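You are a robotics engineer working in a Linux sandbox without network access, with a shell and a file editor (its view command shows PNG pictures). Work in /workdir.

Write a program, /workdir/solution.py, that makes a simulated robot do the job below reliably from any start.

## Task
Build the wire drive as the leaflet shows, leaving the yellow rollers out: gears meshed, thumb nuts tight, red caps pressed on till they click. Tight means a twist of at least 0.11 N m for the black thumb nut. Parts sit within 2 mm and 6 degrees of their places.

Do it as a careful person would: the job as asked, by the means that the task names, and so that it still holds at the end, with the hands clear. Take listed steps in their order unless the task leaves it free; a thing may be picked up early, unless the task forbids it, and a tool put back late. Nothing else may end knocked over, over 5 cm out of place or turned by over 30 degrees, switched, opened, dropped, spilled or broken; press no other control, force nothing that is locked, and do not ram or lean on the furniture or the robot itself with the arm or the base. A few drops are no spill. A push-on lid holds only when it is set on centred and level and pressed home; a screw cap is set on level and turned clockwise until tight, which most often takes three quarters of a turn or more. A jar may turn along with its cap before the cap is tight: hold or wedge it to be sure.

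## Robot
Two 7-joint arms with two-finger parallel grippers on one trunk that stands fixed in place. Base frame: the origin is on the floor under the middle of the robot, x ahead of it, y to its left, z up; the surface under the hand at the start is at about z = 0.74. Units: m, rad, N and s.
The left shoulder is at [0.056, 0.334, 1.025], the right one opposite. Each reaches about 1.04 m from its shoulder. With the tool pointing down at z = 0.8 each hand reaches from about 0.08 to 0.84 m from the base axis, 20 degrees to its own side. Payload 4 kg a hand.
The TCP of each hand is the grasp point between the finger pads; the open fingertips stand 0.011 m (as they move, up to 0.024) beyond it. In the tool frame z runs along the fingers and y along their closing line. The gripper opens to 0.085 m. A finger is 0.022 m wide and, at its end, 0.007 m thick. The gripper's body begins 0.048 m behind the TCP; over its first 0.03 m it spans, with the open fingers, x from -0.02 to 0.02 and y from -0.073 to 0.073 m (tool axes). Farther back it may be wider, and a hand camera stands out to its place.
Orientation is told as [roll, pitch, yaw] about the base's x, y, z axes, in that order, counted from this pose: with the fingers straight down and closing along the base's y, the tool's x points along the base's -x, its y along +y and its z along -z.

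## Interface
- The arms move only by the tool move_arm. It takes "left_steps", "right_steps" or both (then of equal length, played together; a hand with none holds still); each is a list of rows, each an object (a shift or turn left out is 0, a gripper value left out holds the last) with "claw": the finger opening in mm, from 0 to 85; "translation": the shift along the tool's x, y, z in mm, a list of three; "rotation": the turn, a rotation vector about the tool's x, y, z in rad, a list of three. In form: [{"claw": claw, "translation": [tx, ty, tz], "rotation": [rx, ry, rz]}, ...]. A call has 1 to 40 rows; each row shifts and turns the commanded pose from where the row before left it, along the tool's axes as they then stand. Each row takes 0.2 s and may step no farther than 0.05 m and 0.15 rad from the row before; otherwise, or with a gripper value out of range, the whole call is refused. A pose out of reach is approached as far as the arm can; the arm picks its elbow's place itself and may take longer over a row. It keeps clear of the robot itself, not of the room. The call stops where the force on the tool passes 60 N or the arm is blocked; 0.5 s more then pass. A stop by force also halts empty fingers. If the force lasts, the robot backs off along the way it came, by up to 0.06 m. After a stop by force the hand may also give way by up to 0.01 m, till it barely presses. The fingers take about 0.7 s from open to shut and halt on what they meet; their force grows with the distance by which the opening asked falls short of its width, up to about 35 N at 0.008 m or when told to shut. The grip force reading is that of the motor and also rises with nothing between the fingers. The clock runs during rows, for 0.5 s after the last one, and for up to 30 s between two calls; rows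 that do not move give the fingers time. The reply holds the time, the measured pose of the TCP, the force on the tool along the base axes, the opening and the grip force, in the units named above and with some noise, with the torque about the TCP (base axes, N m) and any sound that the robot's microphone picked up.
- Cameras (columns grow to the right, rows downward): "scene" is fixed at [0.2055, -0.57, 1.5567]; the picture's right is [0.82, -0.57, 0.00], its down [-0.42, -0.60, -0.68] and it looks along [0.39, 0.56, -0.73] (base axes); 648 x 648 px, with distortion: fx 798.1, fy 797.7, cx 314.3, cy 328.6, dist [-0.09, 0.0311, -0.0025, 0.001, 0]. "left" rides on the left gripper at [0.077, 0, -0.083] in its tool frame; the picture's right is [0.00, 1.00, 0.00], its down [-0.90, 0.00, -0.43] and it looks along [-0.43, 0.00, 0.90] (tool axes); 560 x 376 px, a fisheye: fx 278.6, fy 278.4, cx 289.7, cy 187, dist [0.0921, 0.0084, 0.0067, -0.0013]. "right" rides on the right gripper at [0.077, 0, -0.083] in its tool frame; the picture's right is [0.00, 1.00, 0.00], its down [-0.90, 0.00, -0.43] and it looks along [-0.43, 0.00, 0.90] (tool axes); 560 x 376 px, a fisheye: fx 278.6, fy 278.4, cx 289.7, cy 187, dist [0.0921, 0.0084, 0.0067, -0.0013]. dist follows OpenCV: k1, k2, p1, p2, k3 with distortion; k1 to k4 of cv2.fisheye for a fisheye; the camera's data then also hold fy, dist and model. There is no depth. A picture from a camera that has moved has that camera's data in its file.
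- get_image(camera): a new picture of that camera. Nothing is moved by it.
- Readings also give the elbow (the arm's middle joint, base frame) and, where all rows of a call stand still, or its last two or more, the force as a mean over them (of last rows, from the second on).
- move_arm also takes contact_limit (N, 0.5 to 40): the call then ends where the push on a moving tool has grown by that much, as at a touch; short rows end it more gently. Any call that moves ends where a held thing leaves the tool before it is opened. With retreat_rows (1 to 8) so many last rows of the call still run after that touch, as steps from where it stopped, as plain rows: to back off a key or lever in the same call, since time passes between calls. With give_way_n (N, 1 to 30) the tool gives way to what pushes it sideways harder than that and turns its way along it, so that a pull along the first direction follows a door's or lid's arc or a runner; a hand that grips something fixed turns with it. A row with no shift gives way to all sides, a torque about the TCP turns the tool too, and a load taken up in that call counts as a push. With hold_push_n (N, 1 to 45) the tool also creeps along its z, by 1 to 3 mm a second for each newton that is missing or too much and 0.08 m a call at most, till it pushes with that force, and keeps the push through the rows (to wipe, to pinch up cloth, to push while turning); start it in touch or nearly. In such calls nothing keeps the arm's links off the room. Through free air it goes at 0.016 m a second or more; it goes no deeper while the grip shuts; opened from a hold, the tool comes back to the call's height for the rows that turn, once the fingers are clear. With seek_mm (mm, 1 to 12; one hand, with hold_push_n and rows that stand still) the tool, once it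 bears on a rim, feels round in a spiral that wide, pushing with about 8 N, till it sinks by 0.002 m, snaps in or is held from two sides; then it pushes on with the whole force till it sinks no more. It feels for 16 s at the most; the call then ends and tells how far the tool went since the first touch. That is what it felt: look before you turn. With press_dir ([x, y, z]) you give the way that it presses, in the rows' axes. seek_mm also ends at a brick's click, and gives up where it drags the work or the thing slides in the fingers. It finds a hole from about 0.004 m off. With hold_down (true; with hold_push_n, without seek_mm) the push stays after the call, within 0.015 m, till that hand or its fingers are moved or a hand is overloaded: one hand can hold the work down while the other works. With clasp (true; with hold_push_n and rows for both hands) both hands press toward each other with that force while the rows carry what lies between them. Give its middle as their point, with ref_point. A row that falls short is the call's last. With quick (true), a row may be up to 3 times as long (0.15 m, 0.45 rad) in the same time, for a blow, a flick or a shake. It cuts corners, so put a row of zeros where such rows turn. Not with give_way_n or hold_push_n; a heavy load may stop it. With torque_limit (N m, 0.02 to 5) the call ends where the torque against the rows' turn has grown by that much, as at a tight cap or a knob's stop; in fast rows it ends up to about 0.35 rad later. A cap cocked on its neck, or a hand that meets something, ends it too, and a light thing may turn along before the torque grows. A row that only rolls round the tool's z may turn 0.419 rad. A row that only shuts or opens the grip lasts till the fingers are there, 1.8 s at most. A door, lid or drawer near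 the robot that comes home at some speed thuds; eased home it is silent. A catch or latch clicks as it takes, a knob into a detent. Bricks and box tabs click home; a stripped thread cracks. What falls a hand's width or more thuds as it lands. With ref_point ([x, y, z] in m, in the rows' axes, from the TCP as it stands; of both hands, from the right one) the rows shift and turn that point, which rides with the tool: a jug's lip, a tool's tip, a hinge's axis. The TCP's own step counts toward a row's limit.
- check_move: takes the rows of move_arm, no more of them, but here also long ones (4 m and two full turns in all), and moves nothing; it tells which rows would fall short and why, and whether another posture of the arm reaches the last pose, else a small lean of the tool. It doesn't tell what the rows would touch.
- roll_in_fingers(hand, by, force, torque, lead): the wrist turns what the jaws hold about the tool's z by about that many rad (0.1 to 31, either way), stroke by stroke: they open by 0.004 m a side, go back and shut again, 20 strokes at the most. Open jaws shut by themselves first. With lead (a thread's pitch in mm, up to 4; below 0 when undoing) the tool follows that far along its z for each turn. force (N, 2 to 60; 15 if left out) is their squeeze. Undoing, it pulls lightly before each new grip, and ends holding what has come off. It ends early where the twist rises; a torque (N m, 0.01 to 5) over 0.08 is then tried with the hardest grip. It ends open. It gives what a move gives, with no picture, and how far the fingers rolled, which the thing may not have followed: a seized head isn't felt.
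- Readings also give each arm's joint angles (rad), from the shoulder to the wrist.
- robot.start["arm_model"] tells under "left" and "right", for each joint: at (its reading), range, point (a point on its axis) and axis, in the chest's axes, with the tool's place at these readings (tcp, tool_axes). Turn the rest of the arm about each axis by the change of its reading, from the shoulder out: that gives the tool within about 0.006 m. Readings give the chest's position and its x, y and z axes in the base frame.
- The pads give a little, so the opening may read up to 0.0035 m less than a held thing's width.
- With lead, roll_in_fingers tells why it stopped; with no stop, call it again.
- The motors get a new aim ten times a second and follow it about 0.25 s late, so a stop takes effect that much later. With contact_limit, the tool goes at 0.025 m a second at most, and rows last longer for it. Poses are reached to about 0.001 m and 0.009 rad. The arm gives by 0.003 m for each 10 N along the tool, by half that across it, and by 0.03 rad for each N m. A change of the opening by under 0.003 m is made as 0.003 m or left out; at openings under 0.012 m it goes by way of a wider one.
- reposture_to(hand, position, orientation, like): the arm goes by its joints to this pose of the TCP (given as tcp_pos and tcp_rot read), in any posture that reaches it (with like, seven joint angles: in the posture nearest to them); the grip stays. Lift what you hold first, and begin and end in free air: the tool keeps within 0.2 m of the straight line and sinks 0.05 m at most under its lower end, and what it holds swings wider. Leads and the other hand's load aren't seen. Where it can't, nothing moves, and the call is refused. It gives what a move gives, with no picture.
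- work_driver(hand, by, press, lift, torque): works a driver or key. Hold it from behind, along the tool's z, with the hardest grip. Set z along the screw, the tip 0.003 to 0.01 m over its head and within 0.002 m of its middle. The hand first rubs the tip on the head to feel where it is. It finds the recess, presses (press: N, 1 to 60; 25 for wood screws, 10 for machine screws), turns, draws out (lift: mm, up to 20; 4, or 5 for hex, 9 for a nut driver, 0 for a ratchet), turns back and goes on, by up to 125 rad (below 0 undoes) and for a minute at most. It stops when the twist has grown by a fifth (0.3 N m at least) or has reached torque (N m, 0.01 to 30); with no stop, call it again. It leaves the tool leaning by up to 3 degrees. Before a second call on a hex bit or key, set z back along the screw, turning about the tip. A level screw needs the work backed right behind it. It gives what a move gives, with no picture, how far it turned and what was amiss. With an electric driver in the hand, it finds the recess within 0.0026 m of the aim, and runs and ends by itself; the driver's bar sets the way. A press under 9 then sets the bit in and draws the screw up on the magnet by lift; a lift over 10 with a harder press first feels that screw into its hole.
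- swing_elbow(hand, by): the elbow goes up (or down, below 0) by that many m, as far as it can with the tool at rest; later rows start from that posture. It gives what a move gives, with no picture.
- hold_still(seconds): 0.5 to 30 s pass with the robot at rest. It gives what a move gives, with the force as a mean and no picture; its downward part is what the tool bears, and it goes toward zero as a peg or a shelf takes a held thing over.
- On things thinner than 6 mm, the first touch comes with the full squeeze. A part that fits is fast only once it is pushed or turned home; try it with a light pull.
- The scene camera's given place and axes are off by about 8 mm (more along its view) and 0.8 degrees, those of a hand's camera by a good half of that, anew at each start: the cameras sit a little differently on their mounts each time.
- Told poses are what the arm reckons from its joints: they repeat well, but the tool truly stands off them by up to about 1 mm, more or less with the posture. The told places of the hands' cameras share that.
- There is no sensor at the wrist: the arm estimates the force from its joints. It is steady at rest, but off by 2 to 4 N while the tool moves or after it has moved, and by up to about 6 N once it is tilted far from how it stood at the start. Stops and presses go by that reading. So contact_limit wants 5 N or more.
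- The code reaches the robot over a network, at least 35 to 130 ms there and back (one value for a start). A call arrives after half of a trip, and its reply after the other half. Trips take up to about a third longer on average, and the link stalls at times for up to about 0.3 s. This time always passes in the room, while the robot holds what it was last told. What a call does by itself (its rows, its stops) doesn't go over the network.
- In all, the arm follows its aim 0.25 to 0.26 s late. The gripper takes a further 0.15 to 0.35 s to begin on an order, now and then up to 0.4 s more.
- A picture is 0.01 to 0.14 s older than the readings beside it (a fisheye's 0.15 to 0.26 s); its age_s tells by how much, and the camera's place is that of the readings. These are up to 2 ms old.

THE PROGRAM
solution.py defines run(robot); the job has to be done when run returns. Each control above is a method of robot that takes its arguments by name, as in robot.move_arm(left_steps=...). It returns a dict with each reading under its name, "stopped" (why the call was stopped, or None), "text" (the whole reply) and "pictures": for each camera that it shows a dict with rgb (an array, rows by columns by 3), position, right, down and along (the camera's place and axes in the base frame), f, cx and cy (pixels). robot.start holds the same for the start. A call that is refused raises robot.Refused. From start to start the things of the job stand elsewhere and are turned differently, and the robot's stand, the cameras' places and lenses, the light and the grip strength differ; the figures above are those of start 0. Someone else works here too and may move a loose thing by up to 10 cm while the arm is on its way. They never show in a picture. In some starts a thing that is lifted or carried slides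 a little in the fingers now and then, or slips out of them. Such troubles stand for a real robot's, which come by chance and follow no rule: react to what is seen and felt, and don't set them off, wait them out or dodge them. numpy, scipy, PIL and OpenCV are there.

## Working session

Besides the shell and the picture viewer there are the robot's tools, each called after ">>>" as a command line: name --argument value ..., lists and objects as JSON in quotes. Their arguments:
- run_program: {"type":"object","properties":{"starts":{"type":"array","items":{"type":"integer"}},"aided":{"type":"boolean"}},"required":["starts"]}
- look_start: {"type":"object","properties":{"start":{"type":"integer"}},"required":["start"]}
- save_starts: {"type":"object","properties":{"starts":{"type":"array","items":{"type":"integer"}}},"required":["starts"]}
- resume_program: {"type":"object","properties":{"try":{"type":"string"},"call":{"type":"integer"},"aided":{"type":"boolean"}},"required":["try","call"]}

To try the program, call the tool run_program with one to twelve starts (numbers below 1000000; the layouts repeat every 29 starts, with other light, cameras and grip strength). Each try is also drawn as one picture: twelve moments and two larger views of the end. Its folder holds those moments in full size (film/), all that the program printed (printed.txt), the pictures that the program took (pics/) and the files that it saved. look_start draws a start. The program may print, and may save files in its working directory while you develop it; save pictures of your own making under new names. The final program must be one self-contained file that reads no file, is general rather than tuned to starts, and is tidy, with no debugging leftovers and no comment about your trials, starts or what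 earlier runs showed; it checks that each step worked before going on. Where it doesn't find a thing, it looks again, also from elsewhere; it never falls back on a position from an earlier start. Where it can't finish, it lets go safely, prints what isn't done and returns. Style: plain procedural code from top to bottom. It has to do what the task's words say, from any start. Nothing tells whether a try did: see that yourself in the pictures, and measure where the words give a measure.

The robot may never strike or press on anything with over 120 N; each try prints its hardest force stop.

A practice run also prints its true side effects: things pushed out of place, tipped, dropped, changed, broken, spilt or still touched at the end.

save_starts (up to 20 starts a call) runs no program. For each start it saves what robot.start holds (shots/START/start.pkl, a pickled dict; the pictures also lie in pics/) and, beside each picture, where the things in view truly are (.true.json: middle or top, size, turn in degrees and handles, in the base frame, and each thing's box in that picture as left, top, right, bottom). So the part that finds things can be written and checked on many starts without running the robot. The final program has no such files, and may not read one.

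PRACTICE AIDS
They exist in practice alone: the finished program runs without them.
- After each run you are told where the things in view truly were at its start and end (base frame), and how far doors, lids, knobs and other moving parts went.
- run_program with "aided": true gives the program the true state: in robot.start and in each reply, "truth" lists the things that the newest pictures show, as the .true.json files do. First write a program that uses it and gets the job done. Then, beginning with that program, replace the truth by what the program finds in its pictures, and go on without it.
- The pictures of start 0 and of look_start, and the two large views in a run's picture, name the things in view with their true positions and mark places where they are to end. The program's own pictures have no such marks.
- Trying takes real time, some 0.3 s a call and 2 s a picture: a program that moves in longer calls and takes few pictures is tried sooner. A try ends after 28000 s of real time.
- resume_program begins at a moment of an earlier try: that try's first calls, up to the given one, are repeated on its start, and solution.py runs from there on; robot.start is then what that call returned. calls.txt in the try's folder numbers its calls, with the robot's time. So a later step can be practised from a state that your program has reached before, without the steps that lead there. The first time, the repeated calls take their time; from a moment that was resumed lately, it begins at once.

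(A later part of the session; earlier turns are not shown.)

>>> run_program --starts '[120,126,129,131,132,171]'

```text
start 120: the program ran to its end; ended at 939 s after 309 calls; force stops 0; side effects: none; picture: runs/038_start120/film.png
truly, at the start (base frame, m): drive gear middle [0.518, -0.112, 0.75], turned -8.0 degrees; grooved blue roller middle [0.579, 0.221, 0.746], turned -11.0 degrees; drive gear middle [0.509, 0.162, 0.75], turned 77.0 degrees; grooved blue roller middle [0.684, 0.064, 0.746], turned -62.0 degrees; drive gear middle [0.655, 0.312, 0.75], turned -16.0 degrees; plain black roller middle [0.348, 0.089, 0.746], turned -54.0 degrees; drive gear middle [0.334, 0.374, 0.75], turned -104.0 degrees; plain black roller middle [0.327, -0.185, 0.746], turned -6.0 degrees; brass wire guide middle [0.629, 0.085, 0.754], turned -17.0 degrees; black thumb nut middle [0.51, 0.276, 0.753], turned -30.0 degrees; red axle cap middle [0.554, -0.053, 0.746], turned -46.0 degrees; black thumb nut middle [0.373, 0.238, 0.753], turned -174.0 degrees; red axle cap middle [0.346, 0.018, 0.746], turned -110.0 degrees; grooved yellow roller middle [0.475, -0.22, 0.746], turned -90.0 degrees; grooved yellow roller middle [0.543, -0.22, 0.746], turned -90.0 degrees; burnt insulator middle [0.48, -0.42, 0.746], turned -90.0 degrees
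truly, at the end (base frame, m): drive gear middle [0.543, 0.01, 0.796], turned 37.0 degrees; grooved blue roller middle [0.507, 0.07, 0.8], turned -46.0 degrees; drive gear middle [0.507, 0.011, 0.796], turned 153.0 degrees; grooved blue roller middle [0.507, 0.011, 0.8], turned -105.0 degrees; drive gear middle [0.543, 0.07, 0.796], turned 61.0 degrees; plain black roller middle [0.543, 0.07, 0.8], turned -73.0 degrees; drive gear middle [0.507, 0.07, 0.796], turned -113.0 degrees; plain black roller middle [0.543, 0.01, 0.8], turned 28.0 degrees; brass wire guide middle [0.525, 0.04, 0.808], turned -89.0 degrees; black thumb nut middle [0.507, 0.07, 0.82], turned -51.0 degrees; red axle cap middle [0.543, 0.01, 0.813], turned 15.0 degrees; black thumb nut middle [0.507, 0.01, 0.82], turned 173.0 degrees; red axle cap middle [0.543, 0.07, 0.813], turned -86.0 degrees; silver nozzle middle [0.5, -0.53, 0.897], turned -90.0 degrees; burnt insulator middle [0.48, -0.42, 0.746], turned -90.0 degrees; grooved yellow roller middle [0.475, -0.22, 0.746], turned -90.0 degrees
The wire drive is built.

start 126: the program ran to its end; ended at 875 s after 288 calls; force stops 0; side effects: none; picture: runs/038_start126/film.png
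truly, at the start (base frame, m): drive gear middle [0.572, 0.361, 0.75], turned 145.0 degrees; grooved blue roller middle [0.415, 0.107, 0.746], turned 107.0 degrees; drive gear middle [0.605, 0.169, 0.75], turned -178.0 degrees; grooved blue roller middle [0.635, -0.017, 0.746], turned 73.0 degrees; drive gear middle [0.527, 0.152, 0.75], turned 159.0 degrees; plain black roller middle [0.389, -0.01, 0.746], turned -61.0 degrees; drive gear middle [0.576, -0.104, 0.75], turned 93.0 degrees; plain black roller middle [0.57, 0.246, 0.746], turned 41.0 degrees; brass wire guide middle [0.723, 0.22, 0.754], turned -86.0 degrees; black thumb nut middle [0.5, 0.296, 0.753], turned -9.0 degrees; red axle cap middle [0.638, 0.235, 0.746], turned -180.0 degrees; black thumb nut middle [0.383, 0.19, 0.753], turned -100.0 degrees; red axle cap middle [0.509, -0.152, 0.746], turned -75.0 degrees; grooved yellow roller middle [0.543, -0.22, 0.746], turned -90.0 degrees; grooved yellow roller middle [0.475, -0.22, 0.746], turned -90.0 degrees; burnt insulator middle [0.48, -0.42, 0.746], turned -90.0 degrees
truly, at the end (base frame, m): drive gear middle [0.507, 0.07, 0.796], turned 147.0 degrees; grooved blue roller middle [0.506, 0.07, 0.8], turned 88.0 degrees; drive gear middle [0.507, 0.01, 0.796], turned -85.0 degrees; grooved blue roller middle [0.506, 0.01, 0.8], turned 40.0 degrees; drive gear middle [0.543, 0.01, 0.796], turned -48.0 degrees; plain black roller middle [0.543, 0.01, 0.8], turned -71.0 degrees; drive gear middle [0.543, 0.07, 0.796], turned 103.0 degrees; plain black roller middle [0.542, 0.07, 0.8], turned -8.0 degrees; brass wire guide middle [0.525, 0.04, 0.808], turned -89.0 degrees; black thumb nut middle [0.507, 0.07, 0.82], turned -30.0 degrees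; red axle cap middle [0.543, 0.07, 0.813], turned 165.0 degrees; black thumb nut middle [0.507, 0.01, 0.82], turned -113.0 degrees; red axle cap middle [0.543, 0.01, 0.813], turned -62.0 degrees; silver nozzle middle [0.5, -0.53, 0.897], turned -90.0 degrees; burnt insulator middle [0.48, -0.42, 0.746], turned -90.0 degrees; grooved yellow roller middle [0.475, -0.22, 0.746], turned -90.0 degrees
The wire drive is built.

start 129: the program ran to its end; ended at 882 s after 276 calls; force stops 0; side effects: none; picture: runs/038_start129/film.png
truly, at the start (base frame, m): drive gear middle [0.538, 0.018, 0.75], turned 16.0 degrees; grooved blue roller middle [0.537, -0.058, 0.746], turned -117.0 degrees; drive gear middle [0.396, 0.276, 0.75], turned -83.0 degrees; grooved blue roller middle [0.625, 0.0, 0.746], turned -51.0 degrees; drive gear middle [0.65, 0.187, 0.75], turned -119.0 degrees; plain black roller middle [0.381, 0.1, 0.746], turned 107.0 degrees; drive gear middle [0.334, 0.406, 0.75], turned 27.0 degrees; plain black roller middle [0.491, 0.253, 0.746], turned 151.0 degrees; brass wire guide middle [0.599, 0.398, 0.754], turned 86.0 degrees; black thumb nut middle [0.532, 0.317, 0.753], turned 150.0 degrees; red axle cap middle [0.682, 0.31, 0.746], turned -11.0 degrees; black thumb nut middle [0.476, 0.313, 0.753], turned 71.0 degrees; red axle cap middle [0.659, 0.068, 0.746], turned 135.0 degrees; grooved yellow roller middle [0.475, -0.12, 0.746], turned -90.0 degrees; grooved yellow roller middle [0.543, -0.12, 0.746], turned -90.0 degrees
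truly, at the end (base frame, m): drive gear middle [0.543, 0.17, 0.796], turned 102.0 degrees; grooved blue roller middle [0.508, 0.17, 0.8], turned -163.0 degrees; drive gear middle [0.507, 0.11, 0.796], turned -7.0 degrees; grooved blue roller middle [0.507, 0.11, 0.8], turned -85.0 degrees; drive gear middle [0.543, 0.11, 0.796], turned -123.0 degrees; plain black roller middle [0.544, 0.17, 0.8], turned 81.0 degrees; drive gear middle [0.507, 0.17, 0.796], turned 7.0 degrees; plain black roller middle [0.544, 0.11, 0.8], turned 81.0 degrees; brass wire guide middle [0.525, 0.14, 0.808], turned 90.0 degrees; black thumb nut middle [0.507, 0.11, 0.82], turned 133.0 degrees; red axle cap middle [0.543, 0.17, 0.813], turned -27.0 degrees; black thumb nut middle [0.507, 0.17, 0.82], turned 51.0 degrees; red axle cap middle [0.543, 0.11, 0.813], turned -117.0 degrees; silver nozzle middle [0.5, -0.43, 0.897], turned -90.0 degrees; burnt insulator middle [0.48, -0.32, 0.746], turned -90.0 degrees; red tray middle [0.53, -0.58, 0.752], turned -90.0 degrees
The wire drive is built.

start 131: the program ran to its end; ended at 1012 s after 341 calls; force stops 0; side effects: none; picture: runs/038_start131/film.png
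truly, at the start (base frame, m): drive gear middle [0.441, 0.012, 0.75], turned -151.0 degrees; grooved blue roller middle [0.459, -0.271, 0.746], turned -82.0 degrees; drive gear middle [0.527, 0.158, 0.75], turned 176.0 degrees; grooved blue roller middle [0.431, -0.184, 0.746], turned 85.0 degrees; drive gear middle [0.61, 0.263, 0.75], turned -136.0 degrees; plain black roller middle [0.578, -0.148, 0.746], turned -88.0 degrees; drive gear middle [0.359, 0.228, 0.75], turned -114.0 degrees; plain black roller middle [0.648, 0.11, 0.746], turned 86.0 degrees; brass wire guide middle [0.697, -0.045, 0.754], turned -92.0 degrees; black thumb nut middle [0.704, -0.085, 0.753], turned 6.0 degrees; red axle cap middle [0.495, 0.095, 0.746], turned 174.0 degrees; black thumb nut middle [0.781, 0.214, 0.753], turned -76.0 degrees; red axle cap middle [0.682, -0.173, 0.746], turned 72.0 degrees; grooved yellow roller middle [0.525, -0.27, 0.746], turned -90.0 degrees; grooved yellow roller middle [0.593, -0.27, 0.746], turned -90.0 degrees; copper contact tip middle [0.55, -0.58, 0.927], turned -90.0 degrees
truly, at the end (base frame, m): drive gear middle [0.557, 0.02, 0.796], turned 107.0 degrees; grooved blue roller middle [0.557, -0.039, 0.8], turned -35.0 degrees; drive gear middle [0.557, -0.04, 0.796], turned -87.0 degrees; grooved blue roller middle [0.557, 0.02, 0.8], turned 126.0 degrees; drive gear middle [0.593, 0.02, 0.796], turned -57.0 degrees; plain black roller middle [0.593, 0.021, 0.8], turned -55.0 degrees; drive gear middle [0.593, -0.04, 0.796], turned -123.0 degrees; plain black roller middle [0.593, -0.04, 0.8], turned 51.0 degrees; brass wire guide middle [0.575, -0.01, 0.808], turned -91.0 degrees; black thumb nut middle [0.557, 0.02, 0.82],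 turned -151.0 degrees; red axle cap middle [0.593, 0.02, 0.813], turned 120.0 degrees; black thumb nut middle [0.557, -0.04, 0.82], turned -57.0 degrees; red axle cap middle [0.593, -0.04, 0.813], turned 88.0 degrees; silver nozzle middle [0.55, -0.58, 0.897], turned -90.0 degrees; grooved yellow roller middle [0.525, -0.27, 0.746], turned -90.0 degrees; grooved yellow roller middle [0.593, -0.27, 0.746], turned -90.0 degrees
The wire drive is built.

start 132: the program ran to its end; ended at 963 s after 341 calls; force stops 0; side effects: none; picture: runs/038_start132/film.png
truly, at the start (base frame, m): drive gear middle [0.658, 0.05, 0.75], turned 120.0 degrees; grooved blue roller middle [0.613, -0.027, 0.746], turned 106.0 degrees; drive gear middle [0.382, 0.275, 0.75], turned -149.0 degrees; grooved blue roller middle [0.354, -0.1, 0.746], turned -85.0 degrees; drive gear middle [0.553, 0.329, 0.75], turned 157.0 degrees; plain black roller middle [0.515, -0.078, 0.746], turned 53.0 degrees; drive gear middle [0.394, 0.08, 0.75], turned 107.0 degrees; plain black roller middle [0.447, -0.094, 0.746], turned 162.0 degrees; brass wire guide middle [0.598, 0.07, 0.754], turned -106.0 degrees; black thumb nut middle [0.6, 0.218, 0.753], turned -64.0 degrees; red axle cap middle [0.534, 0.154, 0.746], turned 30.0 degrees; black thumb nut middle [0.448, 0.189, 0.753], turned 106.0 degrees; red axle cap middle [0.672, -0.188, 0.746], turned -17.0 degrees; grooved yellow roller middle [0.475, -0.22, 0.746], turned -90.0 degrees; grooved yellow roller middle [0.543, -0.22, 0.746], turned -90.0 degrees; silver nozzle middle [0.5, -0.53, 0.897], turned -90.0 degrees
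truly, at the end (base frame, m): drive gear middle [0.543, 0.01, 0.796], turned 116.0 degrees; grooved blue roller middle [0.507, 0.01, 0.8], turned 146.0 degrees; drive gear middle [0.543, 0.07, 0.796], turned -57.0 degrees; grooved blue roller middle [0.507, 0.071, 0.8], turned -48.0 degrees; drive gear middle [0.507, 0.01, 0.796], turned -126.0 degrees; plain black roller middle [0.543, 0.01, 0.8], turned 109.0 degrees; drive gear middle [0.507, 0.07, 0.796], turned 147.0 degrees; plain black roller middle [0.543, 0.07, 0.8], turned -180.0 degrees; brass wire guide middle [0.525, 0.04, 0.808], turned -90.0 degrees; black thumb nut middle [0.507, 0.07, 0.82], turned -79.0 degrees; red axle cap middle [0.543, 0.07, 0.813], turned -51.0 degrees; black thumb nut middle [0.507, 0.01, 0.82], turned 85.0 degrees; red axle cap middle [0.543, 0.01, 0.813], turned 4.0 degrees; silver nozzle middle [0.5, -0.53, 0.897], turned -90.0 degrees; burnt insulator middle [0.48, -0.42, 0.746], turned -90.0 degrees; grooved yellow roller middle [0.475, -0.22, 0.746], turned -90.0 degrees
The blue roller slipped out of the fingers.
The wire drive is built.

start 171: the program ran to its end; ended at 1035 s after 348 calls; force stops 0; side effects: none; picture: runs/038_start171/film.png
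truly, at the start (base frame, m): drive gear middle [0.528, 0.22, 0.75], turned -121.0 degrees; grooved blue roller middle [0.468, 0.002, 0.746], turned 103.0 degrees; drive gear middle [0.451, 0.188, 0.75], turned 57.0 degrees; grooved blue roller middle [0.695, -0.185, 0.746], turned -100.0 degrees; drive gear middle [0.716, 0.002, 0.75], turned 163.0 degrees; plain black roller middle [0.583, -0.084, 0.746], turned 47.0 degrees; drive gear middle [0.642, 0.211, 0.75], turned -131.0 degrees; plain black roller middle [0.695, -0.104, 0.746], turned 132.0 degrees; brass wire guide middle [0.447, 0.264, 0.754], turned 128.0 degrees; black thumb nut middle [0.693, 0.145, 0.753], turned 177.0 degrees; red axle cap middle [0.506, -0.063, 0.746], turned -89.0 degrees; black thumb nut middle [0.66, 0.047, 0.753], turned -89.0 degrees; red axle cap middle [0.638, 0.136, 0.746], turned -105.0 degrees; grooved yellow roller middle [0.525, -0.17, 0.746], turned -90.0 degrees; grooved yellow roller middle [0.593, -0.17, 0.746], turned -90.0 degrees
truly, at the end (base frame, m): drive gear middle [0.557, 0.06, 0.796], turned -47.0 degrees; grooved blue roller middle [0.558, 0.12, 0.8], turned 91.0 degrees; drive gear middle [0.557, 0.12, 0.796], turned 68.0 degrees; grooved blue roller middle [0.557, 0.06, 0.8], turned -59.0 degrees; drive gear middle [0.593, 0.06, 0.796], turned -163.0 degrees; plain black roller middle [0.594, 0.12, 0.8], turned 19.0 degrees; drive gear middle [0.593, 0.12, 0.796], turned -39.0 degrees; plain black roller middle [0.593, 0.06, 0.8], turned 172.0 degrees; brass wire guide middle [0.575, 0.09, 0.808], turned 89.0 degrees; black thumb nut middle [0.557, 0.12, 0.82], turned 169.0 degrees; red axle cap middle [0.593, 0.12, 0.813], turned -68.0 degrees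; black thumb nut middle [0.557, 0.06, 0.82], turned 174.0 degrees; red axle cap middle [0.593, 0.06, 0.813], turned 40.0 degrees; silver nozzle middle [0.55, -0.48, 0.897], turned -90.0 degrees; burnt insulator middle [0.53, -0.37, 0.746], turned -90.0 degrees; grooved yellow roller middle [0.525, -0.17, 0.746], turned -90.0 degrees
The wire drive is built.
```

>>> run_program --starts '[134,135,137,139,140,141]'

```text
start 134: the program ran to its end; ended at 877 s after 281 calls; force stops 0; side effects: none; picture: runs/039_start134/film.png
truly, at the start (base frame, m): drive gear middle [0.65, 0.001, 0.75], turned 136.0 degrees; grooved blue roller middle [0.623, -0.158, 0.746], turned -174.0 degrees; drive gear middle [0.559, 0.058, 0.75], turned 72.0 degrees; grooved blue roller middle [0.618, -0.291, 0.746], turned 119.0 degrees; drive gear middle [0.561, -0.193, 0.75], turned -128.0 degrees; plain black roller middle [0.403, -0.263, 0.746], turned 25.0 degrees; drive gear middle [0.508, 0.159, 0.75], turned 55.0 degrees; plain black roller middle [0.398, -0.047, 0.746], turned -54.0 degrees; brass wire guide middle [0.334, 0.208, 0.754], turned -25.0 degrees; black thumb nut middle [0.49, 0.265, 0.753], turned 142.0 degrees; red axle cap middle [0.474, -0.202, 0.746], turned -11.0 degrees; black thumb nut middle [0.578, 0.142, 0.753], turned 93.0 degrees; red axle cap middle [0.631, 0.109, 0.746], turned 93.0 degrees; grooved yellow roller middle [0.475, -0.32, 0.746], turned -90.0 degrees; grooved yellow roller middle [0.543, -0.32, 0.746], turned -90.0 degrees
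truly, at the end (base frame, m): drive gear middle [0.543, -0.09, 0.796], turned 37.0 degrees; grooved blue roller middle [0.507, -0.09, 0.8], turned -140.0 degrees; drive gear middle [0.543, -0.03, 0.796], turned 43.0 degrees; grooved blue roller middle [0.507, -0.029, 0.8], turned 175.0 degrees; drive gear middle [0.507, -0.03, 0.796], turned 147.0 degrees; plain black roller middle [0.543, -0.03, 0.8], turned 66.0 degrees; drive gear middle [0.507, -0.09, 0.796], turned -7.0 degrees; plain black roller middle [0.543, -0.089, 0.8], turned -35.0 degrees; brass wire guide middle [0.525, -0.06, 0.808], turned -90.0 degrees; black thumb nut middle [0.507, -0.09, 0.82], turned 105.0 degrees; red axle cap middle [0.543, -0.03, 0.813], turned -118.0 degrees; black thumb nut middle [0.507, -0.03, 0.82], turned 75.0 degrees; red axle cap middle [0.543, -0.09, 0.813], turned -160.0 degrees; grooved yellow roller middle [0.475, -0.32, 0.746], turned -90.0 degrees; silver nozzle middle [0.5, -0.63, 0.897], turned -90.0 degrees; burnt insulator middle [0.48, -0.52, 0.746], turned -90.0 degrees
The wire drive is built.

start 135: the program ran to its end; ended at 882 s after 287 calls; force stops 0; side effects: none; picture: runs/039_start135/film.png
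truly, at the start (base frame, m): drive gear middle [0.674, 0.028, 0.75], turned 170.0 degrees; grooved blue roller middle [0.686, -0.189, 0.746], turned -167.0 degrees; drive gear middle [0.679, 0.139, 0.75], turned 161.0 degrees; grooved blue roller middle [0.544, 0.066, 0.746], turned 53.0 degrees; drive gear middle [0.53, 0.185, 0.75], turned 80.0 degrees; plain black roller middle [0.437, -0.229, 0.746], turned -55.0 degrees; drive gear middle [0.405, -0.125, 0.75], turned 163.0 degrees; plain black roller middle [0.407, -0.052, 0.746], turned 107.0 degrees; brass wire guide middle [0.583, 0.208, 0.754], turned 73.0 degrees; black thumb nut middle [0.635, -0.067, 0.753], turned 115.0 degrees; red axle cap middle [0.654, -0.289, 0.746], turned -71.0 degrees; black thumb nut middle [0.381, 0.263, 0.753], turned -143.0 degrees; red axle cap middle [0.563, -0.204, 0.746], turned 102.0 degrees; grooved yellow roller middle [0.475, -0.32, 0.746], turned -90.0 degrees; grooved yellow roller middle [0.543, -0.32, 0.746], turned -90.0 degrees; burnt insulator middle [0.48, -0.52, 0.746], turned -90.0 degrees
truly, at the end (base frame, m): drive gear middle [0.543, -0.09, 0.796], turned 159.0 degrees; grooved blue roller middle [0.506, -0.09, 0.8], turned -126.0 degrees; drive gear middle [0.543, -0.03, 0.796], turned 102.0 degrees; grooved blue roller middle [0.507, -0.03, 0.8], turned 20.0 degrees; drive gear middle [0.507, -0.09, 0.796], turned 31.0 degrees; plain black roller middle [0.543, -0.03, 0.8], turned -15.0 degrees; drive gear middle [0.507, -0.03, 0.796], turned 47.0 degrees; plain black roller middle [0.543, -0.089, 0.8], turned 134.0 degrees; brass wire guide middle [0.525, -0.06, 0.808], turned 91.0 degrees; black thumb nut middle [0.507, -0.09, 0.82],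 turned -93.0 degrees; red axle cap middle [0.543, -0.09, 0.813], turned -49.0 degrees; black thumb nut middle [0.507, -0.03, 0.82], turned -169.0 degrees; red axle cap middle [0.543, -0.03, 0.813], turned 3.0 degrees; grooved yellow roller middle [0.475, -0.32, 0.746], turned -90.0 degrees; silver nozzle middle [0.5, -0.63, 0.897], turned -90.0 degrees; burnt insulator middle [0.48, -0.52, 0.746], turned -90.0 degrees
The wire drive is built.

start 137: the program ran to its end; ended at 865 s after 280 calls; force stops 0; side effects: none; picture: runs/039_start137/film.png
truly, at the start (base frame, m): drive gear middle [0.681, 0.19, 0.75], turned -37.0 degrees; grooved blue roller middle [0.646, -0.12, 0.746], turned 40.0 degrees; drive gear middle [0.531, 0.201, 0.75], turned 41.0 degrees; grooved blue roller middle [0.656, -0.206, 0.746], turned 129.0 degrees; drive gear middle [0.568, 0.109, 0.75], turned 11.0 degrees; plain black roller middle [0.467, -0.107, 0.746], turned -180.0 degrees; drive gear middle [0.423, 0.238, 0.75], turned -125.0 degrees; plain black roller middle [0.411, 0.018, 0.746], turned 73.0 degrees; brass wire guide middle [0.645, 0.292, 0.754], turned -71.0 degrees; black thumb nut middle [0.465, 0.06, 0.753], turned -12.0 degrees; red axle cap middle [0.444, -0.204, 0.746], turned -108.0 degrees; black thumb nut middle [0.409, 0.094, 0.753], turned 108.0 degrees; red axle cap middle [0.425, -0.038, 0.746], turned 69.0 degrees; grooved yellow roller middle [0.525, -0.27, 0.746], turned -90.0 degrees; grooved yellow roller middle [0.593, -0.27, 0.746], turned -90.0 degrees; burnt insulator middle [0.53, -0.47, 0.746], turned -90.0 degrees
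truly, at the end (base frame, m): drive gear middle [0.593, -0.04, 0.796], turned -63.0 degrees; grooved blue roller middle [0.557, -0.039, 0.8], turned 74.0 degrees; drive gear middle [0.557, -0.04, 0.796], turned 114.0 degrees; grooved blue roller middle [0.557, 0.02, 0.8], turned 178.0 degrees; drive gear middle [0.593, 0.02, 0.796], turned 103.0 degrees; plain black roller middle [0.593, 0.02, 0.8], turned -154.0 degrees; drive gear middle [0.557, 0.02, 0.796], turned -113.0 degrees; plain black roller middle [0.593, -0.04, 0.8], turned 92.0 degrees; brass wire guide middle [0.575, -0.01, 0.808], turned -91.0 degrees; black thumb nut middle [0.557, -0.04, 0.82], turned -12.0 degrees; red axle cap middle [0.593, -0.04, 0.813], turned -99.0 degrees; black thumb nut middle [0.557, 0.02, 0.82], turned 112.0 degrees; red axle cap middle [0.593, 0.02, 0.813], turned 82.0 degrees; silver nozzle middle [0.55, -0.58, 0.897], turned -90.0 degrees; burnt insulator middle [0.53, -0.47, 0.746], turned -90.0 degrees; grooved yellow roller middle [0.525, -0.27, 0.746], turned -90.0 degrees
The wire drive is built.

start 139: the program ran to its end; ended at 889 s after 280 calls; force stops 0; side effects: none; picture: runs/039_start139/film.png
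truly, at the start (base frame, m): drive gear middle [0.499, -0.174, 0.75], turned 142.0 degrees; grooved blue roller middle [0.322, 0.051, 0.746], turned -26.0 degrees; drive gear middle [0.459, 0.145, 0.75], turned -104.0 degrees; grooved blue roller middle [0.382, -0.229, 0.746], turned -72.0 degrees; drive gear middle [0.665, 0.098, 0.75], turned 11.0 degrees; plain black roller middle [0.583, -0.11, 0.746], turned 138.0 degrees; drive gear middle [0.36, 0.162, 0.75], turned -7.0 degrees; plain black roller middle [0.602, 0.063, 0.746], turned -103.0 degrees; brass wire guide middle [0.423, 0.014, 0.754], turned -70.0 degrees; black thumb nut middle [0.375, 0.308, 0.753], turned 81.0 degrees; red axle cap middle [0.474, -0.102, 0.746], turned 15.0 degrees; black thumb nut middle [0.669, 0.008, 0.753], turned -146.0 degrees; red axle cap middle [0.646, -0.159, 0.746], turned 52.0 degrees; grooved yellow roller middle [0.475, -0.27, 0.746], turned -90.0 degrees; grooved yellow roller middle [0.543, -0.27, 0.746], turned -90.0 degrees; burnt insulator middle [0.48, -0.47, 0.746], turned -90.0 degrees
truly, at the end (base frame, m): drive gear middle [0.507, 0.02, 0.796], turned 47.0 degrees; grooved blue roller middle [0.507, 0.02, 0.8], turned -29.0 degrees; drive gear middle [0.543, 0.02, 0.796], turned -157.0 degrees; grooved blue roller middle [0.507, -0.04, 0.8], turned -39.0 degrees; drive gear middle [0.543, -0.04, 0.796], turned -4.0 degrees; plain black roller middle [0.543, 0.02, 0.8], turned -10.0 degrees; drive gear middle [0.507, -0.04, 0.796], turned 93.0 degrees; plain black roller middle [0.543, -0.04, 0.8], turned 81.0 degrees; brass wire guide middle [0.525, -0.01, 0.808], turned -90.0 degrees; black thumb nut middle [0.507, 0.02, 0.82], turned 51.0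 degrees; red axle cap middle [0.543, -0.04, 0.813], turned 77.0 degrees; black thumb nut middle [0.507, -0.04, 0.82], turned -155.0 degrees; red axle cap middle [0.543, 0.02, 0.813], turned -47.0 degrees; silver nozzle middle [0.5, -0.58, 0.897], turned -90.0 degrees; burnt insulator middle [0.48, -0.47, 0.746], turned -90.0 degrees; grooved yellow roller middle [0.475, -0.27, 0.746], turned -90.0 degrees
The wire drive is built.

start 140: the program ran to its end; ended at 961 s after 307 calls; force stops 0; side effects: none; picture: runs/039_start140/film.png
truly, at the start (base frame, m): drive gear middle [0.541, 0.281, 0.75], turned 115.0 degrees; grooved blue roller middle [0.572, -0.048, 0.746], turned 55.0 degrees; drive gear middle [0.447, 0.23, 0.75], turned -129.0 degrees; grooved blue roller middle [0.36, 0.002, 0.746], turned 100.0 degrees; drive gear middle [0.433, 0.332, 0.75], turned -41.0 degrees; plain black roller middle [0.634, 0.118, 0.746], turned -154.0 degrees; drive gear middle [0.438, -0.063, 0.75], turned -69.0 degrees; plain black roller middle [0.674, -0.146, 0.746], turned -95.0 degrees; brass wire guide middle [0.506, 0.133, 0.754], turned -156.0 degrees; black thumb nut middle [0.565, 0.18, 0.753], turned 123.0 degrees; red axle cap middle [0.454, 0.135, 0.746], turned -137.0 degrees; black thumb nut middle [0.633, 0.365, 0.753], turned -122.0 degrees; red axle cap middle [0.443, -0.005, 0.746], turned -167.0 degrees; grooved yellow roller middle [0.475, -0.22, 0.746], turned -90.0 degrees; grooved yellow roller middle [0.543, -0.22, 0.746], turned -90.0 degrees
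truly, at the end (base frame, m): drive gear middle [0.507, 0.07, 0.796], turned 108.0 degrees; grooved blue roller middle [0.507, 0.01, 0.8], turned -61.0 degrees; drive gear middle [0.543, 0.07, 0.796], turned -39.0 degrees; grooved blue roller middle [0.507, 0.07, 0.8], turned 96.0 degrees; drive gear middle [0.507, 0.01, 0.796], turned 33.0 degrees; plain black roller middle [0.544, 0.07, 0.8], turned 164.0 degrees; drive gear middle [0.543, 0.01, 0.796], turned -42.0 degrees; plain black roller middle [0.544, 0.01, 0.8], turned -54.0 degrees; brass wire guide middle [0.525, 0.04, 0.808], turned -90.0 degrees; black thumb nut middle [0.507, 0.01, 0.82], turned 110.0 degrees; red axle cap middle [0.543, 0.07, 0.813], turned 115.0 degrees; black thumb nut middle [0.507, 0.07, 0.82], turned -152.0 degrees; red axle cap middle [0.543, 0.01, 0.813], turned -23.0 degrees; copper contact tip middle [0.5, -0.53, 0.927], turned -90.0 degrees; silver nozzle middle [0.5, -0.53, 0.897], turned -90.0 degrees; burnt insulator middle [0.48, -0.42, 0.746], turned -90.0 degrees
The wire drive is built.

start 141: the program ran to its end; ended at 886 s after 300 calls; force stops 0; side effects: none; picture: runs/039_start141/film.png
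truly, at the start (base frame, m): drive gear middle [0.441, 0.1, 0.75], turned -109.0 degrees; grooved blue roller middle [0.543, -0.162, 0.746], turned -96.0 degrees; drive gear middle [0.488, 0.278, 0.75], turned 88.0 degrees; grooved blue roller middle [0.426, -0.196, 0.746], turned 139.0 degrees; drive gear middle [0.638, 0.024, 0.75], turned 71.0 degrees; plain black roller middle [0.619, -0.192, 0.746], turned 179.0 degrees; drive gear middle [0.544, 0.197, 0.75], turned 101.0 degrees; plain black roller middle [0.652, 0.096, 0.746], turned 142.0 degrees; brass wire guide middle [0.545, 0.111, 0.754], turned -67.0 degrees; black thumb nut middle [0.636, 0.241, 0.753], turned -1.0 degrees; red axle cap middle [0.667, -0.247, 0.746], turned 144.0 degrees; black thumb nut middle [0.654, -0.037, 0.753], turned 10.0 degrees; red axle cap middle [0.664, -0.131, 0.746], turned 67.0 degrees; grooved yellow roller middle [0.475, -0.32, 0.746], turned -90.0 degrees; grooved yellow roller middle [0.543, -0.32, 0.746], turned -90.0 degrees
truly, at the end (base frame, m): drive gear middle [0.543, -0.03, 0.796], turned -159.0 degrees; grooved blue roller middle [0.506, -0.09, 0.8], turned -18.0 degrees; drive gear middle [0.507, -0.03, 0.796], turned 87.0 degrees; grooved blue roller middle [0.507, -0.03, 0.8], turned 179.0 degrees; drive gear middle [0.543, -0.09, 0.796], turned 55.0 degrees; plain black roller middle [0.543, -0.03, 0.8], turned -140.0 degrees; drive gear middle [0.507, -0.09, 0.796], turned 33.0 degrees; plain black roller middle [0.543, -0.09, 0.8], turned 108.0 degrees; brass wire guide middle [0.525, -0.06, 0.808], turned -90.0 degrees; black thumb nut middle [0.507, -0.03, 0.82], turned -36.0 degrees; red axle cap middle [0.543, -0.03, 0.813], turned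 51.0 degrees; black thumb nut middle [0.507, -0.09, 0.82], turned 12.0 degrees; red axle cap middle [0.543, -0.09, 0.813], turned 74.0 degrees; grooved yellow roller middle [0.475, -0.32, 0.746], turned -90.0 degrees; silver nozzle middle [0.5, -0.63, 0.897], turned -90.0 degrees; burnt insulator middle [0.48, -0.52, 0.746], turned -90.0 degrees
The black roller slipped out of the fingers.
The wire drive is built.
```

```bash
cd /workdir && for d in runs/038_* runs/039_*; do cmp -s solution.py $d/solution.py && echo -n "same " || echo -n "DIFFERENT "; done; echo; cat runs/038_*/printed.txt runs/039_*/printed.txt | sort | uniq -c; grep -n "#" solution.py | cut -c1-150; grep -n "^import\|^from\|open(\|truth\|dbg" solution.py; wc -l solution.py
```

```text
same same same same same same same same same same same same 
      1 The black roller slipped out of the fingers.
      1 The blue roller slipped out of the fingers.
     12 The wire drive is built.
41:# ---------------------------------------------------------------- shapes
42:# A shape is a list of convex pieces, each given by its corner points, from the bottom up.
119:# The fixture, measured from the middle of the plate's top. The pinion is on the near side, at -x.
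164:# The leaflet's steps: the part, its place, the height of its foot when it is home and when it is just set on (mm).
172:# ---------------------------------------------------------------- moving the arms
173:# A pose is [x, y, z, yaw, lean] of the TCP. The yaw is not wrapped, so that it also tells
174:# how far the wrist is wound up. The lean turns the tool about the closing line of its fingers.
336:# ---------------------------------------------------------------- cameras
432:# ---------------------------------------------------------------- fitting models to edges
526:# ---------------------------------------------------------------- the plate
571:# ---------------------------------------------------------------- finding the parts
573:SURE = 1.02  # From this agreement on, a fitted part is taken to be really there.
754:# ---------------------------------------------------------------- measuring a part that lies any way up
886:# ---------------------------------------------------------------- knowing what lies where
1047:# ---------------------------------------------------------------- choosing grasps
1048:# The hand comes straight down to a grasp, or down in front of it and then in on the level, by the grasp's entry.
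1292:# ---------------------------------------------------------------- picking up and setting down
1446:# ---------------------------------------------------------------- getting back a part that has fallen
1582:# ---------------------------------------------------------------- fitting the parts
1685:    # The rollers of a pair all but touch, so the second one keeps a little to its own side.
5:from the fingers or doesn't seat is found again, stood up on the mat and fitted anew.
7:from contextlib import suppress
8:from functools import cache
9:from itertools import product
10:from types import SimpleNamespace
12:import cv2
13:import numpy as np
14:from scipy.ndimage import uniform_filter1d
15:from scipy.sparse import csr_matrix
16:from scipy.spatial.transform import Rotation
1787 solution.py
```

View /workdir/runs/039_start141/film.png

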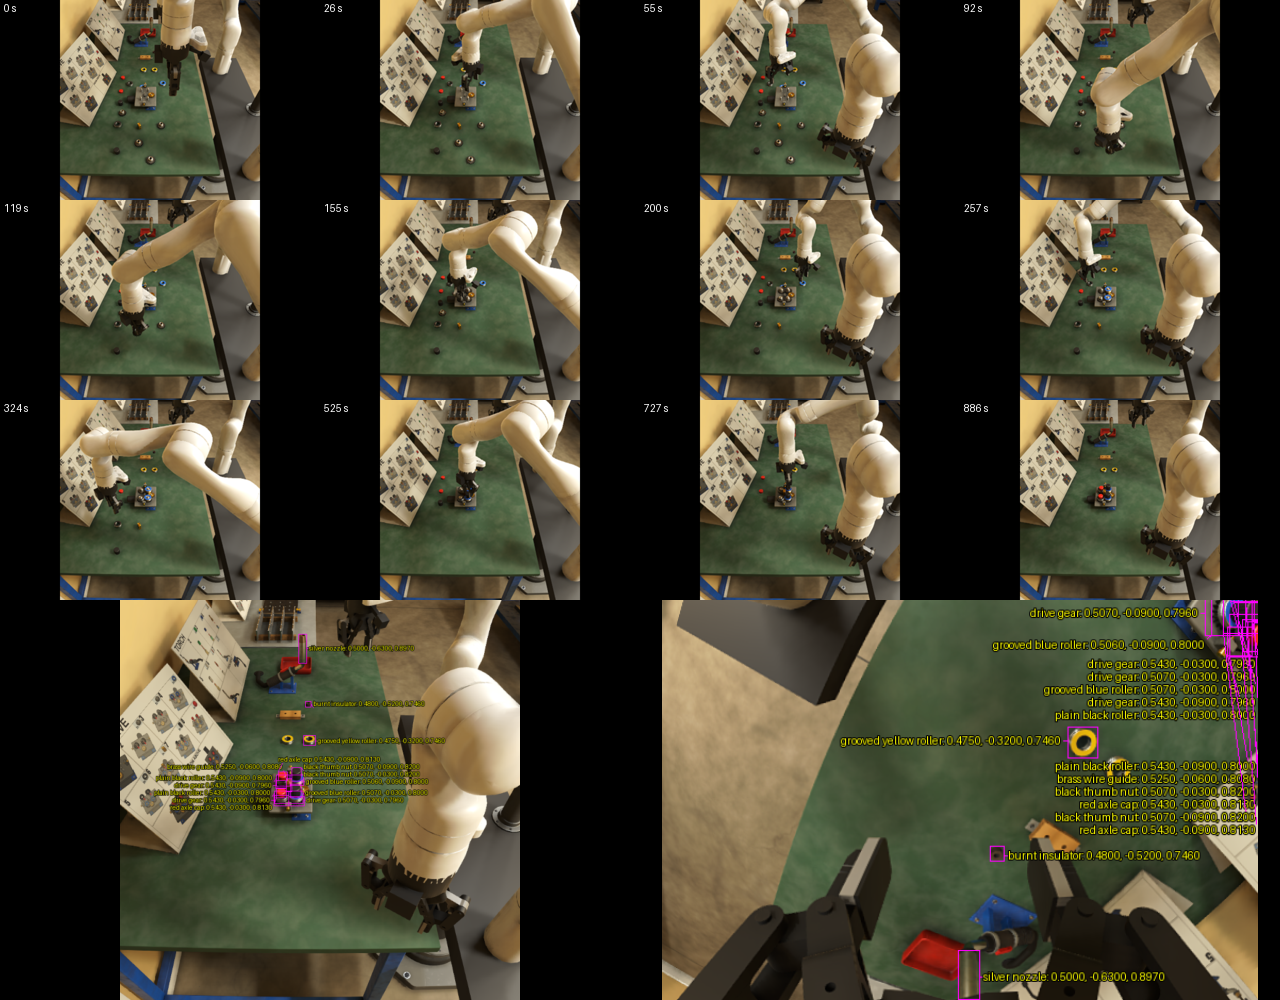

